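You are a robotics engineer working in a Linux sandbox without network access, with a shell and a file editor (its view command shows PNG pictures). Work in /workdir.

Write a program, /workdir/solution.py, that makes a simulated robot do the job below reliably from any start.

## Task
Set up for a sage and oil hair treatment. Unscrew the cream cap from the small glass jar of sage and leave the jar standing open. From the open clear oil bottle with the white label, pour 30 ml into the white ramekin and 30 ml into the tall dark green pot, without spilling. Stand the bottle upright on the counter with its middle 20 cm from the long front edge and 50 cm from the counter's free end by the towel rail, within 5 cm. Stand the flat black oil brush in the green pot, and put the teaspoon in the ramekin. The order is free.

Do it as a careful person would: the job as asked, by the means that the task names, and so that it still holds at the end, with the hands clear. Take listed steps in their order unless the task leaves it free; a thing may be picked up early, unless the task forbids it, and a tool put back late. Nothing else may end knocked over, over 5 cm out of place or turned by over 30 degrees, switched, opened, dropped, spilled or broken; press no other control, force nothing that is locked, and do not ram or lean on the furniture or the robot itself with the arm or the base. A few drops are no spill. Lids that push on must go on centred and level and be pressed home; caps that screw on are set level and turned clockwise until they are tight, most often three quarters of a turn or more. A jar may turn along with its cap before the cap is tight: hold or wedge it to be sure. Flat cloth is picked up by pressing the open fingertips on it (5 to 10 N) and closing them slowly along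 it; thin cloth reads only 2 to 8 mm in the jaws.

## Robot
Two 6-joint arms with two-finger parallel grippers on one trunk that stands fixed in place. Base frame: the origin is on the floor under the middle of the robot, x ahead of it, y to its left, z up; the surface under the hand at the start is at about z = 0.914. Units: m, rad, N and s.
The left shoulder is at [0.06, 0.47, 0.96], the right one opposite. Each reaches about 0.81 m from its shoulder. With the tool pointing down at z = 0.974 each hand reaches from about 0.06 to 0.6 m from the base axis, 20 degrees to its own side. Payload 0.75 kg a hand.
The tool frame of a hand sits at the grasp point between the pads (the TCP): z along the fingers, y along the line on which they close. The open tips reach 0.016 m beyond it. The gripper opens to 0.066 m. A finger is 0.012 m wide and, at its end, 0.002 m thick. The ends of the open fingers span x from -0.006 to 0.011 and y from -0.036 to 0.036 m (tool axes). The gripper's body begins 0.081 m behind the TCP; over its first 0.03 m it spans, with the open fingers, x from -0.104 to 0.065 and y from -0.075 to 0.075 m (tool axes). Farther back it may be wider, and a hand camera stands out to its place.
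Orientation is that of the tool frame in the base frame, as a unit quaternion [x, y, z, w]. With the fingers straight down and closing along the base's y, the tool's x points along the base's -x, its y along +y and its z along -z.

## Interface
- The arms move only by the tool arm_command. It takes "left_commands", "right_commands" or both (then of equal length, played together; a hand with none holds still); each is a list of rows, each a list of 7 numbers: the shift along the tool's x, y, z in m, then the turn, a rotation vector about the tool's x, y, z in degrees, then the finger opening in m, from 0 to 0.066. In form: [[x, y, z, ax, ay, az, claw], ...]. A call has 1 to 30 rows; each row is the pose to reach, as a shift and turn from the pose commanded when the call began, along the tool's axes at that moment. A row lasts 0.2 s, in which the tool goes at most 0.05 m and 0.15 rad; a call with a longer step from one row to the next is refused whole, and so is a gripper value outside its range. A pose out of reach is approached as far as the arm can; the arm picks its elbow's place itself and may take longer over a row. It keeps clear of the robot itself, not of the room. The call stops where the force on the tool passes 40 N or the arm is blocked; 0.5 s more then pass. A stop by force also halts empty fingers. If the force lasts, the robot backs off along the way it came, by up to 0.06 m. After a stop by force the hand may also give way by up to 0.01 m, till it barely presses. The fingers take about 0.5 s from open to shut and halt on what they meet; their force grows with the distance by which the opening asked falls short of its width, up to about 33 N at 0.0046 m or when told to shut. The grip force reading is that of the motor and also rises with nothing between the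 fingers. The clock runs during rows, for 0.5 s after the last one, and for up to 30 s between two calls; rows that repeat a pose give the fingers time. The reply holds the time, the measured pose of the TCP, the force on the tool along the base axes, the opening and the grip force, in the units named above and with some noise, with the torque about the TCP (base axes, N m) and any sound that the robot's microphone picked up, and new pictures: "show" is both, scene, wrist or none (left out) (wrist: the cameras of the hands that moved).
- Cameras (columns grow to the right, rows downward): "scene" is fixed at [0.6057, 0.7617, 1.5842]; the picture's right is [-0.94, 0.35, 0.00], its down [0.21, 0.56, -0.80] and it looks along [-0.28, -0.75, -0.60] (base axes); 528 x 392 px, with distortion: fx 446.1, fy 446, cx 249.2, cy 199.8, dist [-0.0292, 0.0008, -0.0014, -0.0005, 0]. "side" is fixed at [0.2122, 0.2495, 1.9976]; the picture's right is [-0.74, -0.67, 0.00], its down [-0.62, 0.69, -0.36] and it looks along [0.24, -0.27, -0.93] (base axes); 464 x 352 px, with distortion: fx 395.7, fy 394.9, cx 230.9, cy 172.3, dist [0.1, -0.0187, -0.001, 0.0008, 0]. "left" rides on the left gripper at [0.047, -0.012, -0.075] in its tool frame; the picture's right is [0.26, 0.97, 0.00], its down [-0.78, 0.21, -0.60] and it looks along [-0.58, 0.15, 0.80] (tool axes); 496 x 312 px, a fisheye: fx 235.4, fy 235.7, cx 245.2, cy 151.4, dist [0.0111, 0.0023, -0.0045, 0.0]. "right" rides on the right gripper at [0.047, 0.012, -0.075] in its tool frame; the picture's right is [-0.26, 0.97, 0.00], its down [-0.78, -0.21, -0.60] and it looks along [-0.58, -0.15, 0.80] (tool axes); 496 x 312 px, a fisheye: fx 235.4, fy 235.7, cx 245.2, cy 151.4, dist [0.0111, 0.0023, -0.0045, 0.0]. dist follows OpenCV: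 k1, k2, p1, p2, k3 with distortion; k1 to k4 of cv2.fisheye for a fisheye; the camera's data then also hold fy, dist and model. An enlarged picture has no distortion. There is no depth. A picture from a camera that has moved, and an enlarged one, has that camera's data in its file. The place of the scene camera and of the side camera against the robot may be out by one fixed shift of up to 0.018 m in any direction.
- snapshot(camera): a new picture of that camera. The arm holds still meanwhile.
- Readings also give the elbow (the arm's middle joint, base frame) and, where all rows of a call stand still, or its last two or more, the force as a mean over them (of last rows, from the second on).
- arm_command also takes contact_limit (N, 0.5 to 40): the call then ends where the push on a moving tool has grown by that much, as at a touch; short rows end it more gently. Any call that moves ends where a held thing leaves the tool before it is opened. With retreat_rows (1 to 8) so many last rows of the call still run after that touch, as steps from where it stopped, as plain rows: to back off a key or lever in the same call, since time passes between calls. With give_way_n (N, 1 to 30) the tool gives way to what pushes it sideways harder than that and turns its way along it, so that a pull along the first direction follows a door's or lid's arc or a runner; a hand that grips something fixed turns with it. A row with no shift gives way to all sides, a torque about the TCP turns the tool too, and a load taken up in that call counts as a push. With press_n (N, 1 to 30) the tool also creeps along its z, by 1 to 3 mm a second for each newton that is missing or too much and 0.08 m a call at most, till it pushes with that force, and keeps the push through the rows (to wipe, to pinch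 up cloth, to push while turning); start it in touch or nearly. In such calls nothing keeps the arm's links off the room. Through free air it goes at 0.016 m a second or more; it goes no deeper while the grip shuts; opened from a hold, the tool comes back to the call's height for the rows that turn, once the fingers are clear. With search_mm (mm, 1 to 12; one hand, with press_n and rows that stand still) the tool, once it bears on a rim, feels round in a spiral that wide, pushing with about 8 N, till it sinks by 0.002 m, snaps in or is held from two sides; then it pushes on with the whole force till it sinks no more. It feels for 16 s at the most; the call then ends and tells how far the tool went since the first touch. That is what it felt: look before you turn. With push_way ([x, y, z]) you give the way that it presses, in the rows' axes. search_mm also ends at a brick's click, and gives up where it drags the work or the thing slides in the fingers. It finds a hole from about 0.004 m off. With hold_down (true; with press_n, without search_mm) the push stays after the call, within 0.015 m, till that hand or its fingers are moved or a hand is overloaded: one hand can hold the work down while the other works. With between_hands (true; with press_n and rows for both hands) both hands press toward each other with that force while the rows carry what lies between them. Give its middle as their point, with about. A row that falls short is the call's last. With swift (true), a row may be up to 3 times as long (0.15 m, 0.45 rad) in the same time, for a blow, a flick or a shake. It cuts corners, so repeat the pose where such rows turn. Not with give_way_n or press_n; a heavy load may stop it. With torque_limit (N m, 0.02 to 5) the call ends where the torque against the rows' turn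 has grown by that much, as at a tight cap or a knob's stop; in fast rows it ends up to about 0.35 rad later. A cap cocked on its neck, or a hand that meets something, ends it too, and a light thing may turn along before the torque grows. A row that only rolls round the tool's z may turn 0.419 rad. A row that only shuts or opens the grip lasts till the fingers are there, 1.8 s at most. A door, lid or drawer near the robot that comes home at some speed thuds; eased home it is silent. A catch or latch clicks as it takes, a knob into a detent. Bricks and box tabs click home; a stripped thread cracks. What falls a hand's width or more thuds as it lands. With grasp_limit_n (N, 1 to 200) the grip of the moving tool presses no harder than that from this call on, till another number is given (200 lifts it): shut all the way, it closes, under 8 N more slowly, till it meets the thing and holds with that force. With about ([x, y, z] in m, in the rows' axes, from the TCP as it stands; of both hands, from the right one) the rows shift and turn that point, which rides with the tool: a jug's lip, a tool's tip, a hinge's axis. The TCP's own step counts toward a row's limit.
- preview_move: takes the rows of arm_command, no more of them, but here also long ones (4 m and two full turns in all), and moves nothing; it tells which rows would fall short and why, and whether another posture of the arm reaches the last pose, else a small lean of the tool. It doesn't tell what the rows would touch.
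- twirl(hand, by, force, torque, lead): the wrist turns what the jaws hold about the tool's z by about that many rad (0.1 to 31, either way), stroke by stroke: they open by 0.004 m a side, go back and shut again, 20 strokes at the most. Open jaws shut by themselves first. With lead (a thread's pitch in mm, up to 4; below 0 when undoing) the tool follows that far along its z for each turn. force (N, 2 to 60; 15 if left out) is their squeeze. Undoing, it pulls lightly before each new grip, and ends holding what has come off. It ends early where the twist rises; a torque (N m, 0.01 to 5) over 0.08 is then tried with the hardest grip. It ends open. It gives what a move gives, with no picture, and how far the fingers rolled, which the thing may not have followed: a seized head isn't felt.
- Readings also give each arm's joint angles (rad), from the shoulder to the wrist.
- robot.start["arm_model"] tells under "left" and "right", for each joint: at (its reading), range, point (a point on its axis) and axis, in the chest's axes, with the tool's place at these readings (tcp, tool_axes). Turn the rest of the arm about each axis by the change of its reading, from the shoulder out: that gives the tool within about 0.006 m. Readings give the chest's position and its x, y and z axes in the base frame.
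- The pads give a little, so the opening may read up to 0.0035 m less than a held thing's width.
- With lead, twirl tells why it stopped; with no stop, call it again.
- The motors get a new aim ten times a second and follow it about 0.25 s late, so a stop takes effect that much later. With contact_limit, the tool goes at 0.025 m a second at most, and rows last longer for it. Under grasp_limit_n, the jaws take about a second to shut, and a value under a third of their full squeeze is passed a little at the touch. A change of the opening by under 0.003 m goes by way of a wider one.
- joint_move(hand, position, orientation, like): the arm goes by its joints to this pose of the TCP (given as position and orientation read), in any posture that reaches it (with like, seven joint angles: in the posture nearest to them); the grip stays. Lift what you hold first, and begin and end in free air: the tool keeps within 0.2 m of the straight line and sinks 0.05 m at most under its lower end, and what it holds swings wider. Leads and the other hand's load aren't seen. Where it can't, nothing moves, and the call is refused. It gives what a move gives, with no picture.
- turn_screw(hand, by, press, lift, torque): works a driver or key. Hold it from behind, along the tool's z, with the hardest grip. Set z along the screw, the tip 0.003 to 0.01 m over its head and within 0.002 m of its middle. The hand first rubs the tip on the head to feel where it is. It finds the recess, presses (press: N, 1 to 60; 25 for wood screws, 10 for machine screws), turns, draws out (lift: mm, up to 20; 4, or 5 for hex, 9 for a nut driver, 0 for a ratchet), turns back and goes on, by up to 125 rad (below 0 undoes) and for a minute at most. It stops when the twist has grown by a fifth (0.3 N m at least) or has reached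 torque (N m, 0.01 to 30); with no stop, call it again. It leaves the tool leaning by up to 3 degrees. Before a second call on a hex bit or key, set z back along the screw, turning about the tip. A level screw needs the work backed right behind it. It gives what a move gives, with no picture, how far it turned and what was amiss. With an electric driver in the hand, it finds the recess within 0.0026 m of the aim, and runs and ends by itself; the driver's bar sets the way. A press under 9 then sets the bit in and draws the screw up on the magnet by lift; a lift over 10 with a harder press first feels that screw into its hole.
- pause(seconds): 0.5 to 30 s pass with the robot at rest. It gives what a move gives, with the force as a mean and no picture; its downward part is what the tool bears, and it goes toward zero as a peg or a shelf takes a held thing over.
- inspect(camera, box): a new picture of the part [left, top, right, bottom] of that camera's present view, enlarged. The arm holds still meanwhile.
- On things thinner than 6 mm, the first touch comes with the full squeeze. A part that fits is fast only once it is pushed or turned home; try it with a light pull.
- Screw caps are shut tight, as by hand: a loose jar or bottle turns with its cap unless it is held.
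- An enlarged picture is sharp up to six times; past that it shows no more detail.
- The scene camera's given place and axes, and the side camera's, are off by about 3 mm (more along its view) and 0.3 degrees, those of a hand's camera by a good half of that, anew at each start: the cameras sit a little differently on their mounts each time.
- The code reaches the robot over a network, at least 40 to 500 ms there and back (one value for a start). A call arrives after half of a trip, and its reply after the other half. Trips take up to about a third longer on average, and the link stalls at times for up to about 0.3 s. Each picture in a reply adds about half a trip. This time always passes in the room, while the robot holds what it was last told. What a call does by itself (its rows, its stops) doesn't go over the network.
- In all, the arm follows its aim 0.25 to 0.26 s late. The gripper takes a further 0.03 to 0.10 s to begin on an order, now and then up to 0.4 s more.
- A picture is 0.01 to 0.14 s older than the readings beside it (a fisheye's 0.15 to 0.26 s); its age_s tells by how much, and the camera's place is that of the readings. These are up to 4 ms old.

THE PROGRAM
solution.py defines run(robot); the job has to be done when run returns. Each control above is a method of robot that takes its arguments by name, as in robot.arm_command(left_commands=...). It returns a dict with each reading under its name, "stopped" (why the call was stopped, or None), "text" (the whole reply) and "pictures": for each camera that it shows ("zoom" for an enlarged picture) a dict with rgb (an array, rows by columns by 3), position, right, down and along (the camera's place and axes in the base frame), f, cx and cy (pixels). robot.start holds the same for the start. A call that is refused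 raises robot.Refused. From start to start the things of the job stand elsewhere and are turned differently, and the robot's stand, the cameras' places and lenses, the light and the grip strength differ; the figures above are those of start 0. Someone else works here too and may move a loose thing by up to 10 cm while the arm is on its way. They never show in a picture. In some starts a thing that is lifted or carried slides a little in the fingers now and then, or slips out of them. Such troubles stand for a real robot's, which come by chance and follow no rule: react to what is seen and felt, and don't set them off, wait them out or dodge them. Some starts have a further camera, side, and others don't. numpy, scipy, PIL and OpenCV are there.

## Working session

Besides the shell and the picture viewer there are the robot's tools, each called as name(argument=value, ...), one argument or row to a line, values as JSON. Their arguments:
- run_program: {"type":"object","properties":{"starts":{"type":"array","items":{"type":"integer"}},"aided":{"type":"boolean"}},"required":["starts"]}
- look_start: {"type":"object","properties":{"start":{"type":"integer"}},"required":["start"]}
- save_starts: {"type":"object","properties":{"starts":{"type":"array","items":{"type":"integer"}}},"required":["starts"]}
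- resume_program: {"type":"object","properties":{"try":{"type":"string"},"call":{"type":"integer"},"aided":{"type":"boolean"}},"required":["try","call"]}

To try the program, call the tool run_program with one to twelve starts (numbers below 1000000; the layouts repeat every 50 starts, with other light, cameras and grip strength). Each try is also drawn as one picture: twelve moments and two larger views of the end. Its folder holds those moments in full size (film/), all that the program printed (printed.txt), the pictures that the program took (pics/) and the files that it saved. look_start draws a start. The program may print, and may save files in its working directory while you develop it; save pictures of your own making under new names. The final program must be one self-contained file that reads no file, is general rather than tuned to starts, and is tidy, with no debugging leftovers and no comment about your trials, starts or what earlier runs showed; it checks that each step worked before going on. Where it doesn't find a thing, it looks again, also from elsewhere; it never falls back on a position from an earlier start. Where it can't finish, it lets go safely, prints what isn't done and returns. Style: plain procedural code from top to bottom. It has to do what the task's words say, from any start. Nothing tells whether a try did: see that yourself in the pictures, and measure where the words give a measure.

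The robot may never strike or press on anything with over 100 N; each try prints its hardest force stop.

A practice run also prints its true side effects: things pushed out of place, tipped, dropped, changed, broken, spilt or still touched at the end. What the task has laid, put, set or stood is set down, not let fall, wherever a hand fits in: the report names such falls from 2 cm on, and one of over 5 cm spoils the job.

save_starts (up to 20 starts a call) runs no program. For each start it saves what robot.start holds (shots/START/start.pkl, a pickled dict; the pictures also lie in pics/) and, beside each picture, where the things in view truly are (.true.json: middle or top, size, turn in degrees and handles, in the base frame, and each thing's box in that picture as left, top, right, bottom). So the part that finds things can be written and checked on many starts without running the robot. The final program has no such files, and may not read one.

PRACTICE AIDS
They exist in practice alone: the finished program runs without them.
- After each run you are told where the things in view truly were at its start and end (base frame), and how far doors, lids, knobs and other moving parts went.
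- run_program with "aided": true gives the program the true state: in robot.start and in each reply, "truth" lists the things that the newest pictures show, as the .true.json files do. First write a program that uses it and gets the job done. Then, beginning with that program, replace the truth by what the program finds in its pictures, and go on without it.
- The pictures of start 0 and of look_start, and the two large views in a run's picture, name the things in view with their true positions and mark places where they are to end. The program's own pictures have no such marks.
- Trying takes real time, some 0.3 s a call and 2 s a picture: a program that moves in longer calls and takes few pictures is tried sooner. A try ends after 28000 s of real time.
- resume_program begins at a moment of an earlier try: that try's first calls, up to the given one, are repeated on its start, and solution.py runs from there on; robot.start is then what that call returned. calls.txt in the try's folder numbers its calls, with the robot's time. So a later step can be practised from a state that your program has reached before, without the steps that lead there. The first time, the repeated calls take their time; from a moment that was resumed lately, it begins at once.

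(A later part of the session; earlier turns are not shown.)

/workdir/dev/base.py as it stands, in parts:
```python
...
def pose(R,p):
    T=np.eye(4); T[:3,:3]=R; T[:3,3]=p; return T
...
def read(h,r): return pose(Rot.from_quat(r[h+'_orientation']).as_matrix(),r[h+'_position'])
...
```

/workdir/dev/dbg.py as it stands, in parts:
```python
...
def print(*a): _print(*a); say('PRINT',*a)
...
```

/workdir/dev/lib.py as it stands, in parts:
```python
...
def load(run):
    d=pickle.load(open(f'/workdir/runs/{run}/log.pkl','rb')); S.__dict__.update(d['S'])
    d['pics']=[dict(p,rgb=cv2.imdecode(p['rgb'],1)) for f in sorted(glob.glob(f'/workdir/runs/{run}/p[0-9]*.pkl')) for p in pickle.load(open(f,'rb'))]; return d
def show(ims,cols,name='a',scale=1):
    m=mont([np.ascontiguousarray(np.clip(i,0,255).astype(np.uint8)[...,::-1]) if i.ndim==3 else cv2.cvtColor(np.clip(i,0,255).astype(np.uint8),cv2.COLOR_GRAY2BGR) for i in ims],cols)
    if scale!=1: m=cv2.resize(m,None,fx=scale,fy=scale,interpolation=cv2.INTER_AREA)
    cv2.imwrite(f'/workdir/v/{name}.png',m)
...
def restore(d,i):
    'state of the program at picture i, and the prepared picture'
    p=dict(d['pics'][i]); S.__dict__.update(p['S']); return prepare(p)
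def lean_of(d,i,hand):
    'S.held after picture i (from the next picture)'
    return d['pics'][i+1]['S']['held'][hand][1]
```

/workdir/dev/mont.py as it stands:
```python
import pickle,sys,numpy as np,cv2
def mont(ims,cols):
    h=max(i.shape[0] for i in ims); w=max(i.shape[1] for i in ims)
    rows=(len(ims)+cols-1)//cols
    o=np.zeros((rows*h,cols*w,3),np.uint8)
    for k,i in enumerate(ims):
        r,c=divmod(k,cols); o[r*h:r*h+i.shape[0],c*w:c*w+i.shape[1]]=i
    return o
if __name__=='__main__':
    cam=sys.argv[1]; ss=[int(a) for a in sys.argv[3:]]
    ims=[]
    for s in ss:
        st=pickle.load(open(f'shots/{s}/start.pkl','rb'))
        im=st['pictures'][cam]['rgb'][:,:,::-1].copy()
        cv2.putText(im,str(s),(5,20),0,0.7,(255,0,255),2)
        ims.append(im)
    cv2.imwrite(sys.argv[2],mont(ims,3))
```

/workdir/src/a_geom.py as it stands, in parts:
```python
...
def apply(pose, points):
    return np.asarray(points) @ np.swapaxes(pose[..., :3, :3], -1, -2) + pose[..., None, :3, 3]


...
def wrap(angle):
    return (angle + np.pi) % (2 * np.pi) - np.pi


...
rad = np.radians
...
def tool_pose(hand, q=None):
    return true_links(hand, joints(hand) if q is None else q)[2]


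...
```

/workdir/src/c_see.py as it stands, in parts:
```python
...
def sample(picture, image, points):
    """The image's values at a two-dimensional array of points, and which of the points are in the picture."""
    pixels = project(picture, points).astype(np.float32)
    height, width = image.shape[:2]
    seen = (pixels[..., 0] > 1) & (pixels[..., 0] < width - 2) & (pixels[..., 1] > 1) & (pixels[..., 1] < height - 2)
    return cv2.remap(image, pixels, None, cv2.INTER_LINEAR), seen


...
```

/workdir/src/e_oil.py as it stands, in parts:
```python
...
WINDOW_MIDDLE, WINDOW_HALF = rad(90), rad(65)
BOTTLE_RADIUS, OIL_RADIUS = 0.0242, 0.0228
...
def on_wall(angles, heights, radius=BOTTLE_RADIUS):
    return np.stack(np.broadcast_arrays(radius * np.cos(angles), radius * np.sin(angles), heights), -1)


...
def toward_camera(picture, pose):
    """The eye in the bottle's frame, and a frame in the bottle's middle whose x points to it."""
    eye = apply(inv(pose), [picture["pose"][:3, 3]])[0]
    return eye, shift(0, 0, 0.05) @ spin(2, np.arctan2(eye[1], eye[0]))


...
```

run_program(
  starts=[4,5,7,16,22,26,33,39,43,48],
  aided=true,
)

```text
start 4: the simulator could not run this start; take another

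start 5: the program ran to its end; ended at 887 s after 394 calls; force stops 0; side effects: none; picture: runs/012_start5/film.png
truly, at the start (base frame, m): sage jar middle [0.494, -0.121, 0.961], turned -63.0 degrees; coconut oil bottle middle [0.616, -0.177, 0.984], turned 71.0 degrees; oil dish middle [0.587, 0.095, 0.937], turned -82.0 degrees; brush pot middle [0.617, 0.229, 0.964], turned -66.0 degrees; counter front top [0.535, -0.35, 0.914], turned -180.0 degrees; oil brush middle [0.584, 0.345, 0.918], turned 159.0 degrees; teaspoon middle [0.484, 0.119, 0.921], turned -77.0 degrees; spice jar lid middle [0.494, -0.121, 1.005], turned -63.0 degrees
truly, at the end (base frame, m): sage jar middle [0.495, -0.118, 0.961], turned -63.0 degrees; coconut oil bottle middle [0.596, -0.088, 0.984], turned 34.0 degrees; oil dish middle [0.587, 0.095, 0.937], turned -81.0 degrees; brush pot middle [0.618, 0.229, 0.964], turned -65.0 degrees; counter front top [0.535, -0.35, 0.914], turned -180.0 degrees; oil brush middle [0.641, 0.229, 1.013], turned 179.0 degrees; teaspoon middle [0.58, 0.061, 0.957], turned 78.0 degrees; spice jar lid middle [0.516, -0.223, 0.922], turned -116.0 degrees
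truly, parts that move: pink clip lever turns from 0 (shut) to 34 (open) degrees: -0 at the start, -0 to -0 on the way, -0 at the end; black clip lever turns from 0 (shut) to 34 (open) degrees: -0 at the start, -0 to -0 on the way, -0 at the end; teal clip lever turns from 0 (shut) to 34 (open) degrees: -0 at the start, -0 to -0 on the way, -0 at the end; brown claw clip wing turns from 0 (shut) to 58 (open) degrees: -0 at the start, -0 to -0 on the way, -0 at the end; top end chest drawer slides from 0 (shut) to 455 (open) mm: 0 at the start, 0 to 0 on the way, 0 at the end; curling iron clamp turns from 0 (shut) to 24 (open) degrees: -0 at the start, -0 to -0 on the way, -0 at the end; curling iron dial turns from 0 (shut) to 240 (open) degrees: 0 at the start, 0 to 0 on the way, 0 at the end
All done.

start 7: the program ran to its end; ended at 1077 s after 434 calls; force stops 0; side effects: none; picture: runs/012_start7/film.png
truly, at the start (base frame, m): sage jar middle [0.412, -0.176, 0.961], turned 145.0 degrees; coconut oil bottle middle [0.502, -0.167, 0.984], turned 47.0 degrees; oil dish middle [0.531, 0.04, 0.937], turned 4.0 degrees; brush pot middle [0.538, 0.172, 0.964], turned -26.0 degrees; counter front top [0.435, -0.4, 0.914], turned -180.0 degrees; oil brush middle [0.45, 0.277, 0.918], turned 166.0 degrees; teaspoon middle [0.36, -0.02, 0.921], turned -178.0 degrees; spice jar lid middle [0.412, -0.176, 1.005], turned 145.0 degrees
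truly, at the end (base frame, m): sage jar middle [0.414, -0.174, 0.961], turned 145.0 degrees; coconut oil bottle middle [0.493, -0.124, 0.984], turned 175.0 degrees; oil dish middle [0.531, 0.04, 0.937], turned 4.0 degrees; brush pot middle [0.538, 0.172, 0.964], turned -26.0 degrees; counter front top [0.435, -0.4, 0.914], turned -180.0 degrees; oil brush middle [0.554, 0.155, 1.013], turned 134.0 degrees; teaspoon middle [0.396, -0.014, 0.921], turned -172.0 degrees; spice jar lid middle [0.357, -0.247, 0.922], turned 91.0 degrees
truly, parts that move: pink clip lever turns from 0 (shut) to 34 (open) degrees: -0 at the start, -0 to -0 on the way, -0 at the end; black clip lever turns from 0 (shut) to 34 (open) degrees: -0 at the start, -0 to -0 on the way, -0 at the end; teal clip lever turns from 0 (shut) to 34 (open) degrees: -0 at the start, -0 to -0 on the way, -0 at the end; brown claw clip wing turns from 0 (shut) to 58 (open) degrees: -0 at the start, -0 to -0 on the way, -0 at the end; curling iron clamp turns from 0 (shut) to 24 (open) degrees: -0 at the start, -0 to -0 on the way, -0 at the end; top end chest drawer slides from 0 (shut) to 455 (open) mm: 0 at the start, 0 to 0 on the way, 0 at the end; curling iron dial turns from 0 (shut) to 240 (open) degrees: 0 at the start, 0 to 0 on the way, 0 at the end
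While trying to put the teaspoon in the ramekin: the fingers missed the spoon.
While trying to put the teaspoon in the ramekin: the fingers missed the spoon.
While trying to put the teaspoon in the ramekin: the spoon slipped out of the fingers.
While trying to put the teaspoon in the ramekin: the fingers missed the spoon.
While trying to put the teaspoon in the ramekin: the fingers missed the spoon.
Not done: put the teaspoon in the ramekin.

start 16: the program ran to its end; ended at 791 s after 390 calls; force stops 0; side effects: none; picture: runs/012_start16/film.png
truly, at the start (base frame, m): sage jar middle [0.531, -0.333, 0.961], turned 112.0 degrees; coconut oil bottle middle [0.482, -0.151, 0.984], turned -102.0 degrees; oil dish middle [0.547, -0.045, 0.937], turned -112.0 degrees; brush pot middle [0.472, 0.118, 0.964], turned 93.0 degrees; counter front top [0.435, -0.45, 0.914], turned -180.0 degrees; oil brush middle [0.554, 0.194, 0.918], turned 89.0 degrees; teaspoon middle [0.331, 0.056, 0.921], turned -88.0 degrees; spice jar lid middle [0.531, -0.333, 1.005], turned 112.0 degrees
truly, at the end (base frame, m): sage jar middle [0.53, -0.332, 0.961], turned 122.0 degrees; coconut oil bottle middle [0.5, -0.173, 0.984], turned 161.0 degrees; oil dish middle [0.547, -0.045, 0.937], turned -112.0 degrees; brush pot middle [0.472, 0.118, 0.964], turned 93.0 degrees; counter front top [0.435, -0.45, 0.914], turned -180.0 degrees; oil brush middle [0.476, 0.095, 1.014], turned 93.0 degrees; teaspoon middle [0.566, -0.016, 0.957], turned -117.0 degrees; spice jar lid middle [0.389, -0.175, 0.922], turned 59.0 degrees
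truly, parts that move: black clip lever turns from 0 (shut) to 34 (open) degrees: -0 at the start, -0 to -0 on the way, -0 at the end; pink clip lever turns from 0 (shut) to 34 (open) degrees: -0 at the start, -0 to -0 on the way, -0 at the end; teal clip lever turns from 0 (shut) to 34 (open) degrees: -0 at the start, -0 to -0 on the way, -0 at the end; brown claw clip wing turns from 0 (shut) to 58 (open) degrees: -0 at the start, -0 to -0 on the way, -0 at the end; curling iron clamp turns from 0 (shut) to 24 (open) degrees: -0 at the start, -0 to -0 on the way, -0 at the end; second end chest drawer slides from 0 (shut) to 455 (open) mm: 0 at the start, 0 to 0 on the way, 0 at the end; top end chest drawer slides from 0 (shut) to 455 (open) mm: 0 at the start, 0 to 0 on the way, 0 at the end; curling iron dial turns from 0 (shut) to 240 (open) degrees: 0 at the start, 0 to 0 on the way, 0 at the end
While trying to pour 30 ml into the ramekin: the oil's level does not show.
All done.

start 22: the simulator could not run this start; take another

start 26: the program ran to its end; ended at 824 s after 315 calls; force stops 0; side effects: none; picture: runs/012_start26/film.png
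truly, at the start (base frame, m): sage jar middle [0.445, -0.197, 0.961], turned -161.0 degrees; coconut oil bottle middle [0.536, -0.217, 0.984], turned 34.0 degrees; oil dish middle [0.497, -0.012, 0.937], turned 72.0 degrees; brush pot middle [0.479, 0.124, 0.964], turned 9.0 degrees; counter front top [0.485, -0.45, 0.914], turned -180.0 degrees; oil brush middle [0.582, 0.184, 0.918], turned 97.0 degrees; teaspoon middle [0.366, -0.016, 0.921], turned -90.0 degrees; spice jar lid middle [0.445, -0.197, 1.005], turned -161.0 degrees
truly, at the end (base frame, m): sage jar middle [0.445, -0.198, 0.961], turned -152.0 degrees; coconut oil bottle middle [0.548, -0.174, 0.984], turned 7.0 degrees; oil dish middle [0.497, -0.012, 0.937], turned 72.0 degrees; brush pot middle [0.479, 0.124, 0.964], turned 9.0 degrees; counter front top [0.485, -0.45, 0.914], turned -180.0 degrees; oil brush middle [0.529, 0.178, 0.918], turned 96.0 degrees; teaspoon middle [0.531, -0.013, 0.956], turned -178.0 degrees; spice jar lid middle [0.438, -0.292, 0.922], turned 144.0 degrees
truly, parts that move: black clip lever turns from 0 (shut) to 34 (open) degrees: -0 at the start, -0 to -0 on the way, -0 at the end; pink clip lever turns from 0 (shut) to 34 (open) degrees: -0 at the start, -0 to -0 on the way, -0 at the end; teal clip lever turns from 0 (shut) to 34 (open) degrees: -0 at the start, -0 to -0 on the way, -0 at the end; brown claw clip wing turns from 0 (shut) to 58 (open) degrees: -0 at the start, -0 to -0 on the way, -0 at the end; top end chest drawer slides from 0 (shut) to 455 (open) mm: 0 at the start, 0 to 0 on the way, 0 at the end; curling iron clamp turns from 0 (shut) to 24 (open) degrees: -0 at the start, -0 to -0 on the way, -0 at the end; second end chest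 drawer slides from 0 (shut) to 455 (open) mm: 0 at the start, 0 to 0 on the way, 0 at the end; curling iron dial turns from 0 (shut) to 240 (open) degrees: 0 at the start, 0 to 0 on the way, 0 at the end
While trying to put the teaspoon in the ramekin: the fingers missed the spoon.
While trying to put the teaspoon in the ramekin: the fingers missed the spoon.
While trying to put the teaspoon in the ramekin: the fingers missed the spoon.
While trying to stand the brush in the pot: the fingers missed the brush.
While trying to stand the brush in the pot: the left hand has no room or reach.
While trying to stand the brush in the pot: the right hand has no room or reach.
While trying to stand the brush in the pot: the right hand has no room or reach.
While trying to stand the brush in the pot: the right hand has no room or reach.
Not done: stand the brush in the pot.

start 33: the simulator could not run this start; take another

start 39: the program ran to its end; ended at 859 s after 401 calls; force stops 0; side effects: oil bottle tipped; spilled 10 ml or g; something was spilt; picture: runs/012_start39/film.png
truly, at the start (base frame, m): sage jar middle [0.595, -0.327, 0.961], turned 129.0 degrees; coconut oil bottle middle [0.531, -0.172, 0.984], turned 61.0 degrees; oil dish middle [0.616, 0.003, 0.937], turned -170.0 degrees; brush pot middle [0.536, 0.127, 0.964], turned -130.0 degrees; counter front top [0.485, -0.45, 0.914], turned -180.0 degrees; oil brush middle [0.445, 0.226, 0.918], turned 6.0 degrees; teaspoon middle [0.437, -0.03, 0.921], turned 162.0 degrees; spice jar lid middle [0.595, -0.327, 1.005], turned 129.0 degrees
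truly, at the end (base frame, m): sage jar middle [0.599, -0.325, 0.961], turned 129.0 degrees; coconut oil bottle middle [0.526, -0.279, 0.938], turned -10.0 degrees; oil dish middle [0.616, 0.003, 0.937], turned -170.0 degrees; brush pot middle [0.536, 0.127, 0.964], turned -130.0 degrees; counter front top [0.485, -0.45, 0.914], turned -180.0 degrees; oil brush middle [0.541, 0.105, 1.013], turned 105.0 degrees; teaspoon middle [0.606, 0.031, 0.955], turned -59.0 degrees; spice jar lid middle [0.472, -0.169, 0.922], turned 100.0 degrees
truly, parts that move: black clip lever turns from 0 (shut) to 34 (open) degrees: -0 at the start, -0 to -0 on the way, -0 at the end; pink clip lever turns from 0 (shut) to 34 (open) degrees: -0 at the start, -0 to -0 on the way, -0 at the end; teal clip lever turns from 0 (shut) to 34 (open) degrees: -0 at the start, -0 to -0 on the way, -0 at the end; top end chest drawer slides from 0 (shut) to 455 (open) mm: 0 at the start, 0 to 0 on the way, 0 at the end; curling iron clamp turns from 0 (shut) to 24 (open) degrees: -0 at the start, -0 to -0 on the way, -0 at the end; brown claw clip wing turns from 0 (shut) to 58 (open) degrees: -0 at the start, -0 to -0 on the way, -0 at the end; second end chest drawer slides from 0 (shut) to 455 (open) mm: 0 at the start, 0 to 0 on the way, 0 at the end; curling iron dial turns from 0 (shut) to 240 (open) degrees: 0 at the start, 0 to 0 on the way, 0 at the end
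While trying to stand the bottle at its place: the bottle is no longer where it was.
While trying to stand the bottle at its place: zero-size array to reduction operation maximum which has no identity.
While trying to stand the bottle at its place: zero-size array to reduction operation maximum which has no identity.
While trying to stand the bottle at its place: the fingers missed the bottle.
While trying to stand the bottle at its place: the bottle is no longer where it was.
Not done: stand the bottle at its place.

start 43: the program did not end by itself; ended at 590 s after 351 calls; force stops 0; side effects: none; picture: runs/012_start43/film.png
truly, at the start (base frame, m): sage jar middle [0.458, -0.196, 0.961], turned 163.0 degrees; coconut oil bottle middle [0.486, -0.016, 0.984], turned 130.0 degrees; oil dish middle [0.408, 0.118, 0.937], turned -125.0 degrees; brush pot middle [0.534, 0.175, 0.964], turned -105.0 degrees; counter front top [0.435, -0.4, 0.914], turned -180.0 degrees; oil brush middle [0.385, 0.275, 0.918], turned -179.0 degrees; teaspoon middle [0.365, -0.04, 0.921], turned 104.0 degrees; spice jar lid middle [0.458, -0.196, 1.005], turned 163.0 degrees
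truly, at the end (base frame, m): sage jar middle [0.457, -0.2, 0.961], turned 153.0 degrees; coconut oil bottle middle [0.501, -0.38, 0.984], turned 130.0 degrees; oil dish middle [0.408, 0.118, 0.937], turned -125.0 degrees; brush pot middle [0.536, 0.179, 0.964], turned -102.0 degrees; counter front top [0.435, -0.4, 0.914], turned -180.0 degrees; oil brush middle [0.385, 0.275, 0.918], turned -179.0 degrees; teaspoon middle [0.388, 0.089, 0.957], turned 60.0 degrees
truly, parts that move: pink clip lever turns from 0 (shut) to 34 (open) degrees: -0 at the start, -0 to -0 on the way, -0 at the end; black clip lever turns from 0 (shut) to 34 (open) degrees: -0 at the start, -0 to -0 on the way, -0 at the end; teal clip lever turns from 0 (shut) to 34 (open) degrees: -0 at the start, -0 to -0 on the way, -0 at the end; brown claw clip wing turns from 0 (shut) to 58 (open) degrees: -0 at the start, -0 to -0 on the way, -0 at the end; curling iron clamp turns from 0 (shut) to 24 (open) degrees: -0 at the start, -0 to -0 on the way, -0 at the end; top end chest drawer slides from 0 (shut) to 455 (open) mm: 0 at the start, 0 to 0 on the way, 0 at the end; second end chest drawer slides from 0 (shut) to 455 (open) mm: 0 at the start, 0 to 0 on the way, 0 at the end
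While trying to find the pot: zero-size array to reduction operation maximum which has no identity.
While trying to find the brush: zero-size array to reduction operation maximum which has no identity.
While trying to pour 30 ml into the pot: zero-size array to reduction operation maximum which has no identity.
While trying to pour 30 ml into the pot: zero-size array to reduction operation maximum which has no identity.
While trying to pour 30 ml into the pot: zero-size array to reduction operation maximum which has no identity.
While trying to stand the brush in the pot: zero-size array to reduction operation maximum which has no identity.
While trying to stand the brush in the pot: zero-size array to reduction operation maximum which has no identity.
While trying to stand the brush in the pot: zero-size array to reduction operation maximum which has no identity.
While trying to pour 30 ml into the pot: zero-size array to reduction operation maximum which has no identity.
While trying to pour 30 ml into the pot: zero-size array to reduction operation maximum which has no identity.

start 48: the program ran to its end; ended at 943 s after 402 calls; force stops 5, the hardest at 40 N; side effects: none; picture: runs/012_start48/film.png
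truly, at the start (base frame, m): sage jar middle [0.495, -0.253, 0.961], turned -52.0 degrees; coconut oil bottle middle [0.549, -0.045, 0.984], turned -61.0 degrees; oil dish middle [0.57, 0.05, 0.937], turned 180.0 degrees; brush pot middle [0.541, 0.168, 0.964], turned 62.0 degrees; counter front top [0.485, -0.4, 0.914], turned -180.0 degrees; oil brush middle [0.398, 0.244, 0.918], turned 62.0 degrees; teaspoon middle [0.426, -0.006, 0.921], turned 79.0 degrees; spice jar lid middle [0.495, -0.253, 1.005], turned -52.0 degrees
truly, at the end (base frame, m): sage jar middle [0.493, -0.252, 0.961], turned -62.0 degrees; coconut oil bottle middle [0.549, -0.121, 0.984], turned 147.0 degrees; oil dish middle [0.572, 0.058, 0.937], turned -177.0 degrees; brush pot middle [0.541, 0.168, 0.964], turned 62.0 degrees; counter front top [0.485, -0.4, 0.914], turned -180.0 degrees; oil brush middle [0.545, 0.145, 1.013], turned 101.0 degrees; teaspoon middle [0.596, 0.034, 0.956], turned 139.0 degrees; spice jar lid middle [0.438, -0.178, 0.922], turned -132.0 degrees
truly, parts that move: pink clip lever turns from 0 (shut) to 34 (open) degrees: -0 at the start, -0 to -0 on the way, -0 at the end; black clip lever turns from 0 (shut) to 34 (open) degrees: -0 at the start, -0 to -0 on the way, -0 at the end; teal clip lever turns from 0 (shut) to 34 (open) degrees: -0 at the start, -0 to -0 on the way, -0 at the end; brown claw clip wing turns from 0 (shut) to 58 (open) degrees: -0 at the start, -0 to -0 on the way, -0 at the end; top end chest drawer slides from 0 (shut) to 455 (open) mm: 0 at the start, 0 to 0 on the way, 0 at the end; curling iron clamp turns from 0 (shut) to 24 (open) degrees: -0 at the start, -0 to -0 on the way, -0 at the end; second end chest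 drawer slides from 0 (shut) to 455 (open) mm: 0 at the start, 0 to 0 on the way, 0 at the end; curling iron dial turns from 0 (shut) to 240 (open) degrees: 0 at the start, 0 to 0 on the way, 0 at the end
All done.
```

```bash
cd /workdir; free -g | head -2; ls runs/012*/ | head -60; for n in 5 7 16 26 39 43 48; do echo "== $n"; grep -E 'survey \[|POURED|real |MOVED|SEARCH' runs/012_start$n/trace.txt | cut -c1-130; done
```

```text
               total        used        free      shared  buff/cache   available
Mem:               3           0           3           0           0           3
runs/012_start16/:
calls.txt
film
film.png
log.pkl
p00.pkl
p01.pkl
p02.pkl
p03.pkl
p04.pkl
p05.pkl
p06.pkl
pics
printed.txt
solution.py
trace.txt

runs/012_start22/:
pics
printed.txt
solution.py

runs/012_start26/:
calls.txt
film
film.png
log.pkl
p00.pkl
p01.pkl
p02.pkl
p03.pkl
pics
printed.txt
solution.py
trace.txt

runs/012_start33/:
pics
printed.txt
solution.py
trace.txt

runs/012_start39/:
calls.txt
film
film.png
log.pkl
p00.pkl
p01.pkl
p02.pkl
p03.pkl
p04.pkl
p05.pkl
pics
printed.txt
solution.py
trace.txt

runs/012_start4/:
pics
== 5
[36 p19 t79] survey ['scene', 'side'] 0.391 0.426 [-0.009 -0.004] ['pot true[-5, 4, 0] yaw66 tilt0/0', 'ramekin true[-4, 2, 0] yaw
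[101 p41 t202] POURED ramekin want 19.5 got 20.3 sum 20.3 left 98.9 e 0.08 miss 2.2
[108 p44 t220] POURED ramekin want 6.3 got 10.4 sum 30.8 left 88.4 e 0.66 miss 8.0
[125 p53 t250] POURED pot want 19.5 got 18.4 sum 18.4 left 69.6 e 0.54 miss 1.2
[132 p56 t265] POURED pot want 7.5 got 5.6 sum 24.0 left 64.0 e 0.18 miss 2.8
[139 p59 t281] POURED pot want 6.0 got 5.1 sum 29.1 left 58.8 e 0.02 miss 4.6
real 2831 cpu 166 poured {'ramekin': np.float64(30.76305486306643), 'pot': np.float64(29.114872966733053)}
== 7
[35 p18 t84] survey ['scene'] 0.292 0.379 [-0.008 -0.001] ['pot true[0, 4, 0] yaw26 tilt0/0', 'ramekin true[-2, 0, 0] yaw-4 tilt0/
[93 p33 t182] POURED ramekin want 19.5 got 19.5 sum 19.5 left 113.7 e 0.00 miss 0.7
[99 p35 t199] POURED ramekin want 6.8 got 7.3 sum 26.8 left 106.4 e 0.00 miss 1.0
[105 p37 t217] POURED ramekin want 3.2 got 3.2 sum 30.0 left 103.2 e 0.00 miss 2.3
[150 p49 t313] POURED pot want 19.5 got 19.6 sum 19.6 left 83.6 e 0.00 miss 0.7
[156 p51 t329] POURED pot want 6.8 got 6.7 sum 26.3 left 76.9 e 0.00 miss 0.5
[162 p53 t345] POURED pot want 3.7 got 3.7 sum 30.0 left 73.2 e 0.00 miss 1.3
[393 p115 t979] SEARCH spoon true[-5, 0, 0] yaw0 tilt0/18
[395 p117 t979] look_over MOVED bottle d[13.7, -2.6, 0.0] r[0.0, 0.0, 0.0] true[12, 27, 0] yaw-100 tilt0/0
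real 3068 cpu 190 poured {'ramekin': np.float64(29.995957869141517), 'pot': np.float64(30.047188402993786)}
== 16
[36 p19 t72] survey ['scene', 'side'] 0.296 0.333 [-0.004  0.003] ['pot true[-1, 8, 0] yaw-93 tilt0/0', 'ramekin true[-2, 7, 0] ya
[109 p48 t174] POURED ramekin want 19.5 got 18.3 sum 18.3 left 102.5 e -0.12 miss 2.3
[116 p51 t190] POURED ramekin want 7.6 got 9.8 sum 28.1 left 92.7 e 0.20 miss 1.5
[123 p54 t211] POURED ramekin want 1.9 got -0.3 sum 27.8 left 93.0 e -0.32 miss 1.2
[130 p57 t225] POURED ramekin want 2.2 got 4.4 sum 32.2 left 88.6 e 0.14 miss 1.9
[146 p66 t250] POURED pot want 19.5 got 17.8 sum 17.8 left 70.7 e -0.04 miss 4.1
[153 p69 t264] POURED pot want 8.0 got 7.6 sum 25.4 left 63.1 e -0.10 miss 3.8
[160 p72 t279] POURED pot want 4.6 got 4.3 sum 29.6 left 58.8 e -0.16 miss 5.0
real 2867 cpu 170 poured {'ramekin': np.float64(32.245142860279515), 'pot': np.float64(29.64560206877048)}
== 26
[35 p18 t82] survey ['scene'] 0.338 0.33 [-0.012 -0.001] ['pot true[-9, -1, 0] yaw-9 tilt0/0', 'ramekin true[-10, 3, 0] yaw-72 til
[63 p28 t166] POURED ramekin want 19.5 got 19.4 sum 19.4 left 114.1 e 0.00 miss 3.9
[69 p30 t184] POURED ramekin want 6.9 got 6.9 sum 26.3 left 107.3 e 0.00 miss 3.5
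[75 p32 t198] POURED ramekin want 3.7 got 3.7 sum 30.0 left 103.5 e 0.00 miss 3.4
[88 p38 t226] POURED pot want 19.5 got 19.4 sum 19.4 left 84.1 e 0.00 miss 2.8
[94 p40 t245] POURED pot want 6.9 got 19.0 sum 38.5 left 65.1 e 1.22 miss 1.7
[271 p77 t717] look_over MOVED brush d[1.8, 54.4, 0.0] r[0.0, 0.0, -1.5] true[-11, 4, 0] yaw-0 tilt0/0
real 2740 cpu 207 poured {'ramekin': np.float64(30.011483281267367), 'pot': np.float64(38.453720905786525)}
== 39
[35 p18 t76] survey ['scene'] 0.347 0.327 [-0.003 -0.004] ['pot true[1, 3, 0] yaw130 tilt0/0', 'ramekin true[1, -2, 0] yaw170 tilt
[95 p38 t198] POURED ramekin want 19.5 got 22.1 sum 22.1 left 97.8 e 0.24 miss 3.3
[101 p40 t213] POURED ramekin want 5.2 got 3.8 sum 25.9 left 93.9 e 0.00 miss 3.8
[107 p42 t232] POURED ramekin want 4.1 got 4.9 sum 30.8 left 89.0 e 0.14 miss 3.3
[122 p49 t258] POURED pot want 19.5 got 15.4 sum 15.4 left 72.9 e -0.32 miss 2.3
[128 p51 t274] POURED pot want 9.5 got 8.1 sum 23.4 left 64.8 e -0.54 miss 2.4
[134 p53 t289] POURED pot want 6.6 got 5.8 sum 29.2 left 59.0 e -0.66 miss 1.8
[153 p61 t320] look_over MOVED bottle d[4.4, -16.8, 0.0] r[0.0, 0.0, -0.0] true[4, 22, 0] yaw4 tilt0/0
[376 p118 t820] SEARCH bottle true[18, 106, 46] yaw-163 tilt0/90
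real 3082 cpu 171 poured {'ramekin': np.float64(30.780249191186385), 'pot': np.float64(29.244737947963173)}
== 43
[36 p19 t72] survey ['scene', 'side'] 0.291 0.114 [-0.009 -0.266] ['ramekin true[-7, -6, 0] yaw125 tilt0/0', 'jar true[-8, -6, 0] 
[81 p41 t126] POURED ramekin want 19.5 got 22.4 sum 22.4 left 97.4 e 0.26 miss 0.6
[88 p44 t146] POURED ramekin want 4.9 got 8.0 sum 30.5 left 89.4 e 0.72 miss 0.4
== 48
[36 p19 t79] survey ['scene', 'side'] 0.348 0.381 [-0.002  0.001] ['pot true[3, 8, 0] yaw-62 tilt0/0', 'ramekin true[2, 4, 0] yaw-
[110 p41 t246] POURED ramekin want 19.5 got 19.6 sum 19.6 left 114.0 e 0.00 miss 1.6
[117 p44 t262] POURED ramekin want 6.8 got 6.8 sum 26.3 left 107.2 e 0.00 miss 1.9
[124 p47 t278] POURED ramekin want 3.7 got 3.6 sum 29.9 left 103.6 e 0.00 miss 2.3
[140 p56 t309] POURED pot want 19.5 got 19.7 sum 19.7 left 83.9 e 0.02 miss 0.3
[147 p59 t324] POURED pot want 6.7 got 6.7 sum 26.5 left 77.1 e 0.02 miss 1.0
[154 p62 t341] POURED pot want 3.5 got 6.4 sum 32.9 left 70.7 e 0.52 miss 1.2
real 2943 cpu 167 poured {'ramekin': np.float64(29.94277348575337), 'pot': np.float64(32.893280501603414)}
```

```bash
cd /workdir && tail -3 runs/012_start43/printed.txt | cut -c1-200; tail -3 runs/012_start43/calls.txt | cut -c1-200; tail -n 2 runs/012_start{4,22,33}/printed.txt | cut -c1-200; for n in 5 7 16 26 39 43 48; do echo "== $n"; grep -E 'LEVEL' runs/012_start$n/trace.txt | cut -c1-130 | sed 's/LEVEL//;s/window/w/' | awk '{printf "%s %s w%s; ",$2,$4,$8}'; echo; done
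```

```text
While trying to stand the brush in the pot: zero-size array to reduction operation maximum which has no identity.
While trying to pour 30 ml into the pot: zero-size array to reduction operation maximum which has no identity.
While trying to pour 30 ml into the pot: zero-size array to reduction operation maximum which has no identity.
349 544.8 s snapshot
350 574.9 s inspect
351 590.1 s inspect
==> runs/012_start4/printed.txt <==

==> runs/012_start22/printed.txt <==

==> runs/012_start33/printed.txt <==
While trying to pour 30 ml into the pot: the right hand has no room or reach.
While trying to pour 30 ml into the pot: the right hand has no room or reach.
== 5
p38 0.078 w73.8; p41 0.0655 w73.8; p44 0.0591 w74.7; p50 0.0589 w74.3; p53 0.0476 w76.3; p56 0.0442 w74.5; p59 0.041 w73.4; 
== 7
p31 0.0866 w68.6; p33 None w66.4; p35 None w65.6; p37 None w65.6; p47 None w59.3; p49 None w59.4; p51 None w59.4; p53 None w59.4; 
== 16
p30 None w101; p45 0.079 w59.7; p48 0.0678 w59.5; p51 0.0618 w61.8; p54 0.0619 w61.8; p57 0.0592 w61.6; p63 0.0592 w61.2; p66 0.0483 w61.3; p69 0.0436 w61.3; p72 0.041 w61.2; 
== 26
p26 0.0868 w90.4; p28 None w90.4; p30 None w90.4; p32 None w90.4; p36 None w89.3; p38 None w89; p40 0.0448 w89; 
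== 39
p36 0.0784 w58.6; p38 0.0649 w58; p40 0.0625 w57.9; p42 0.0595 w58.1; p47 0.059 w58.1; p49 0.0496 w58.1; p51 0.0447 w58.4; p53 0.0411 w58.4; 
== 43
p38 0.0784 w59.6; p41 0.0646 w59.6; p44 0.0597 w59.8; 
== 48
p38 0.0868 w74.1; p41 None w74.2; p44 None w74.2; p47 None w74.7; p53 None w77.7; p56 0.0564 w84.7; p59 None w85.4; p62 0.0483 w91.2; 
```

```bash
cd /workdir && cat > /tmp/lv3.py <<'E'
exec(open('/workdir/dev/lib.py').read())
ims=[]
def wallmap(p,pose):
    eye=toward_camera(p,pose)[0]; angles=np.arctan2(eye[1],eye[0])+rad(np.arange(-75,76,1.0)); levels=np.arange(.1,.02,-.0004)
    points=apply(pose,on_wall(angles,0.0,OIL_RADIUS)); rise=(pose[2,3]+levels[:,None]*pose[2,2]-points[:,2])/pose[2,2]
    im=sample(p,p['rgb'],points+rise[...,None]*pose[:3,2])[0].copy()
    im[::25,:6]=(255,0,255); im[:4,np.abs(wrap(angles-WINDOW_MIDDLE))<WINDOW_HALF-rad(5)]=(0,255,0); return im
for n,I in ((7,(31,33,53)),(26,(26,28,40)),(48,(38,41,56)),(16,(30,45,48))):
    d=load(f'012_start{n}'); print({p['rgb'].shape for p in d['pics']})
    row=[]
    for i in I:
        p=restore(d,i); h=p['camera']; pose=tool_pose(h)@lean_of(d,i,h)
        if i==I[0]: row.append(cv2.resize(p['rgb'],(636,400)))
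        row.append(cv2.resize(wallmap(p,pose),None,fx=2,fy=2))
    ims.append(np.hstack(row))
show(ims,1)
E
OMP_NUM_THREADS=1 python3 /tmp/lv3.py
```

```text
{(392, 528, 3), (312, 496, 3), (393, 528, 3)}
{(392, 528, 3), (312, 496, 3), (393, 528, 3)}
{(393, 528, 3), (312, 496, 3), (354, 464, 3), (392, 528, 3), (352, 464, 3)}
{(393, 528, 3), (312, 496, 3), (354, 464, 3), (392, 528, 3), (352, 464, 3)}
```

View /workdir/v/a.png

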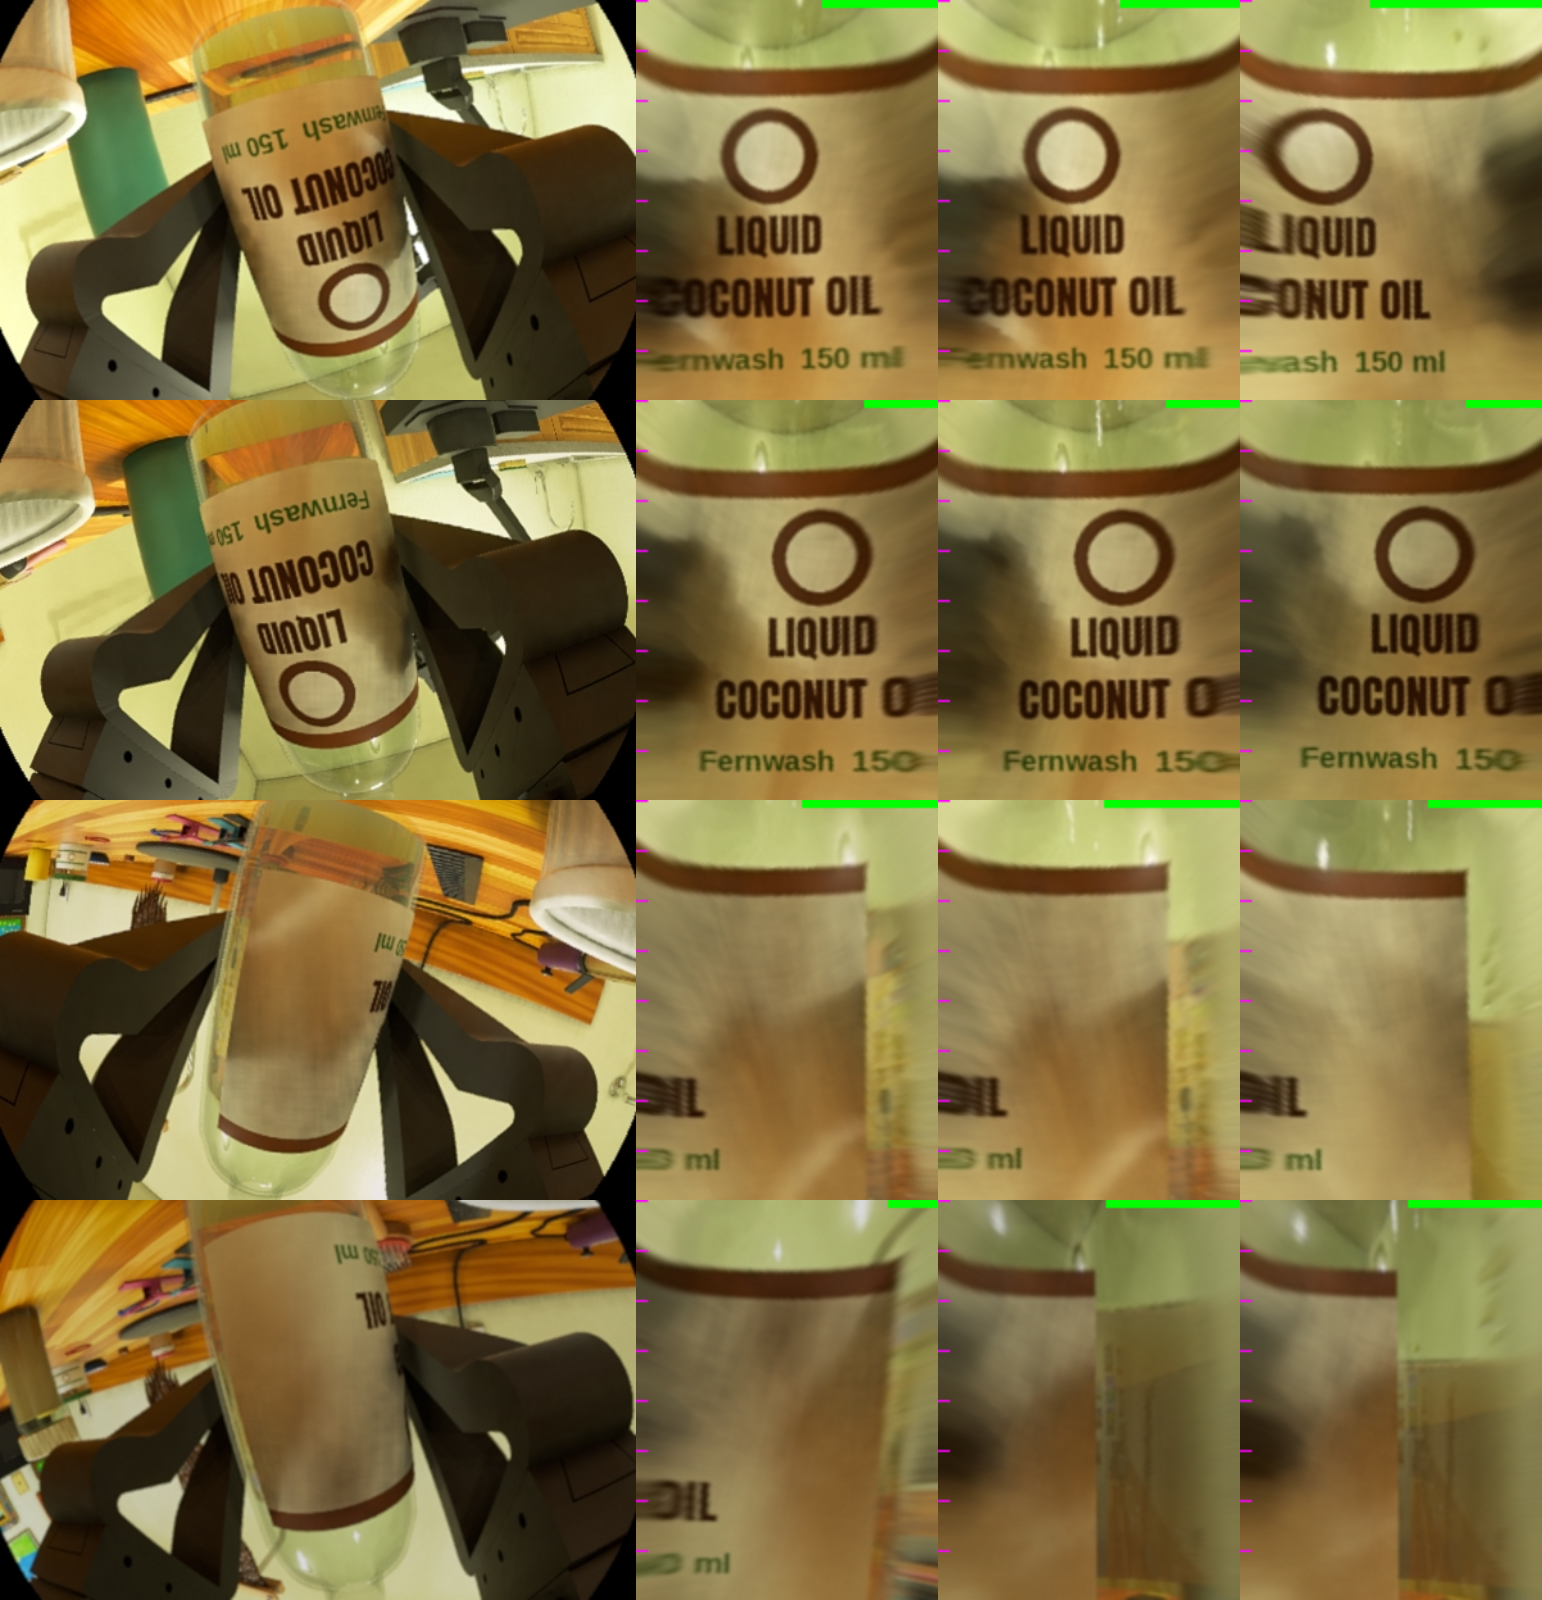

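```bash
cd /workdir && for n in 5 7 16 26 39 43 48; do echo "== $n"; grep -E 'look_at bottle|in_hand \w+ bottle|check_place bottle|LEVEL' runs/012_start$n/trace.txt | awk '/LEVEL/{exit} {print}' | sed -E 's/ d\[[^]]*\]//; s/ gap [0-9.]+//; s/ tilt.*//' | cut -d' ' -f2,4- | cut -c1-100; done
```

```text
== 5
p22 look_at bottle right r[0.0, 0.0, 64.4] true[0, 3, 0] yaw-7
p23 in_hand right bottle r[0.1, 0.5, 2.3] true[-2, 2, 4] yaw-4
p26 in_hand right bottle r[0.1, -0.4, -0.2] true[-3, -1, 2] yaw-5
p31 look_at bottle left r[0.0, 0.0, -0.8] true[-2, -2, 0] yaw-6
p32 in_hand left bottle r[-0.1, -0.3, 0.4] true[-4, -2, 5] yaw-3
p35 in_hand left bottle r[0.2, 0.4, -4.6] true[-7, 0, 2] yaw-5
p38 in_hand left bottle r[0.3, 0.0, 0.2] true[-8, -1, 3] yaw-4
== 7
p20 look_at bottle right r[0.0, 0.0, -47.2] true[-3, -2, 0] yaw-94
p21 in_hand right bottle r[-0.1, -0.2, -0.0] true[-3, -1, 2] yaw-94
p23 in_hand right bottle r[0.0, -0.1, 0.0] true[-3, -2, 4] yaw-94
p26 look_at bottle right r[0.0, 0.0, 1.1] true[-2, -2, 0] yaw-93
p27 in_hand right bottle r[-0.0, 0.3, -1.3] true[-3, -1, 2] yaw-94
p29 in_hand right bottle r[0.0, -0.0, -0.0] true[-2, -1, 3] yaw-94
p31 in_hand right bottle r[0.1, -0.1, -0.1] true[-2, -2, 3] yaw-95
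== 16
p22 look_at bottle right r[-0.0, -0.0, -104.7] true[-3, 8, 0] yaw-3
p23 look_at bottle right r[0.0, 0.0, 6.1] true[-5, 8, 0] yaw3
p24 in_hand right bottle r[-0.4, -1.3, 1.4] true[-4, 8, 1] yaw6
p27 in_hand right bottle r[0.3, 0.9, -0.0] true[0, 6, 1] yaw8
p30 in_hand right bottle r[-0.0, 0.0, 0.0] true[0, 6, 1] yaw8
== 26
p20 look_at bottle right r[0.0, 0.0, -62.8] true[-9, 4, 0] yaw-97
p21 look_at bottle right r[0.0, 0.0, 1.8] true[-10, 5, 0] yaw-95
p22 in_hand right bottle r[-0.0, -0.0, 0.4] true[-11, 4, 4] yaw-95
p24 in_hand right bottle r[-0.0, -0.0, -0.0] true[-10, 4, 4] yaw-95
p26 in_hand right bottle r[-0.0, -0.0, -0.0] true[-11, 4, 3] yaw-94
== 39
p21 look_at bottle right r[0.0, 0.0, 57.3] true[1, -1, 0] yaw-4
p22 in_hand right bottle r[0.5, 0.6, 0.8] true[-1, 0, 4] yaw-3
p25 in_hand right bottle r[0.0, 0.0, -0.0] true[-1, -1, 5] yaw-3
p30 look_at bottle left r[0.0, 0.0, 7.6] true[-1, 1, 0] yaw5
p31 in_hand left bottle r[0.1, -0.0, -1.2] true[-1, 2, 3] yaw4
p34 in_hand left bottle r[0.0, -0.0, 0.0] true[1, 3, 5] yaw4
p36 in_hand left bottle r[0.5, -0.6, -0.2] true[1, 4, 6] yaw4
== 43
p30 look_at bottle right r[0.0, 0.0, 115.6] true[1, -5, 0] yaw-14
p31 look_at bottle right r[0.0, 0.0, 18.3] true[-5, -5, 0] yaw4
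p32 in_hand right bottle r[0.1, 0.3, -0.0] true[-6, -4, 3] yaw4
p35 in_hand right bottle r[-0.0, 0.0, 0.0] true[-7, -8, 1] yaw4
p38 in_hand right bottle r[-0.0, 0.4, -0.2] true[-7, -5, 2] yaw3
== 48
p22 look_at bottle left r[-0.0, -0.0, -92.9] true[2, 1, 0] yaw-32
p23 in_hand left bottle r[-0.6, 0.0, -0.0] true[3, 0, 4] yaw-34
p26 in_hand left bottle r[-1.2, -0.3, 0.0] true[-3, 5, 2] yaw-34
p31 look_at bottle left r[0.0, 0.0, 1.0] true[4, 1, 0] yaw-32
p32 in_hand left bottle r[-0.1, 0.2, 2.5] true[4, 1, 4] yaw-30
p35 in_hand left bottle r[0.3, -0.7, 1.0] true[0, 3, 3] yaw-29
p38 in_hand left bottle r[0.1, -0.3, 0.5] true[-1, 3, 3] yaw-28
```

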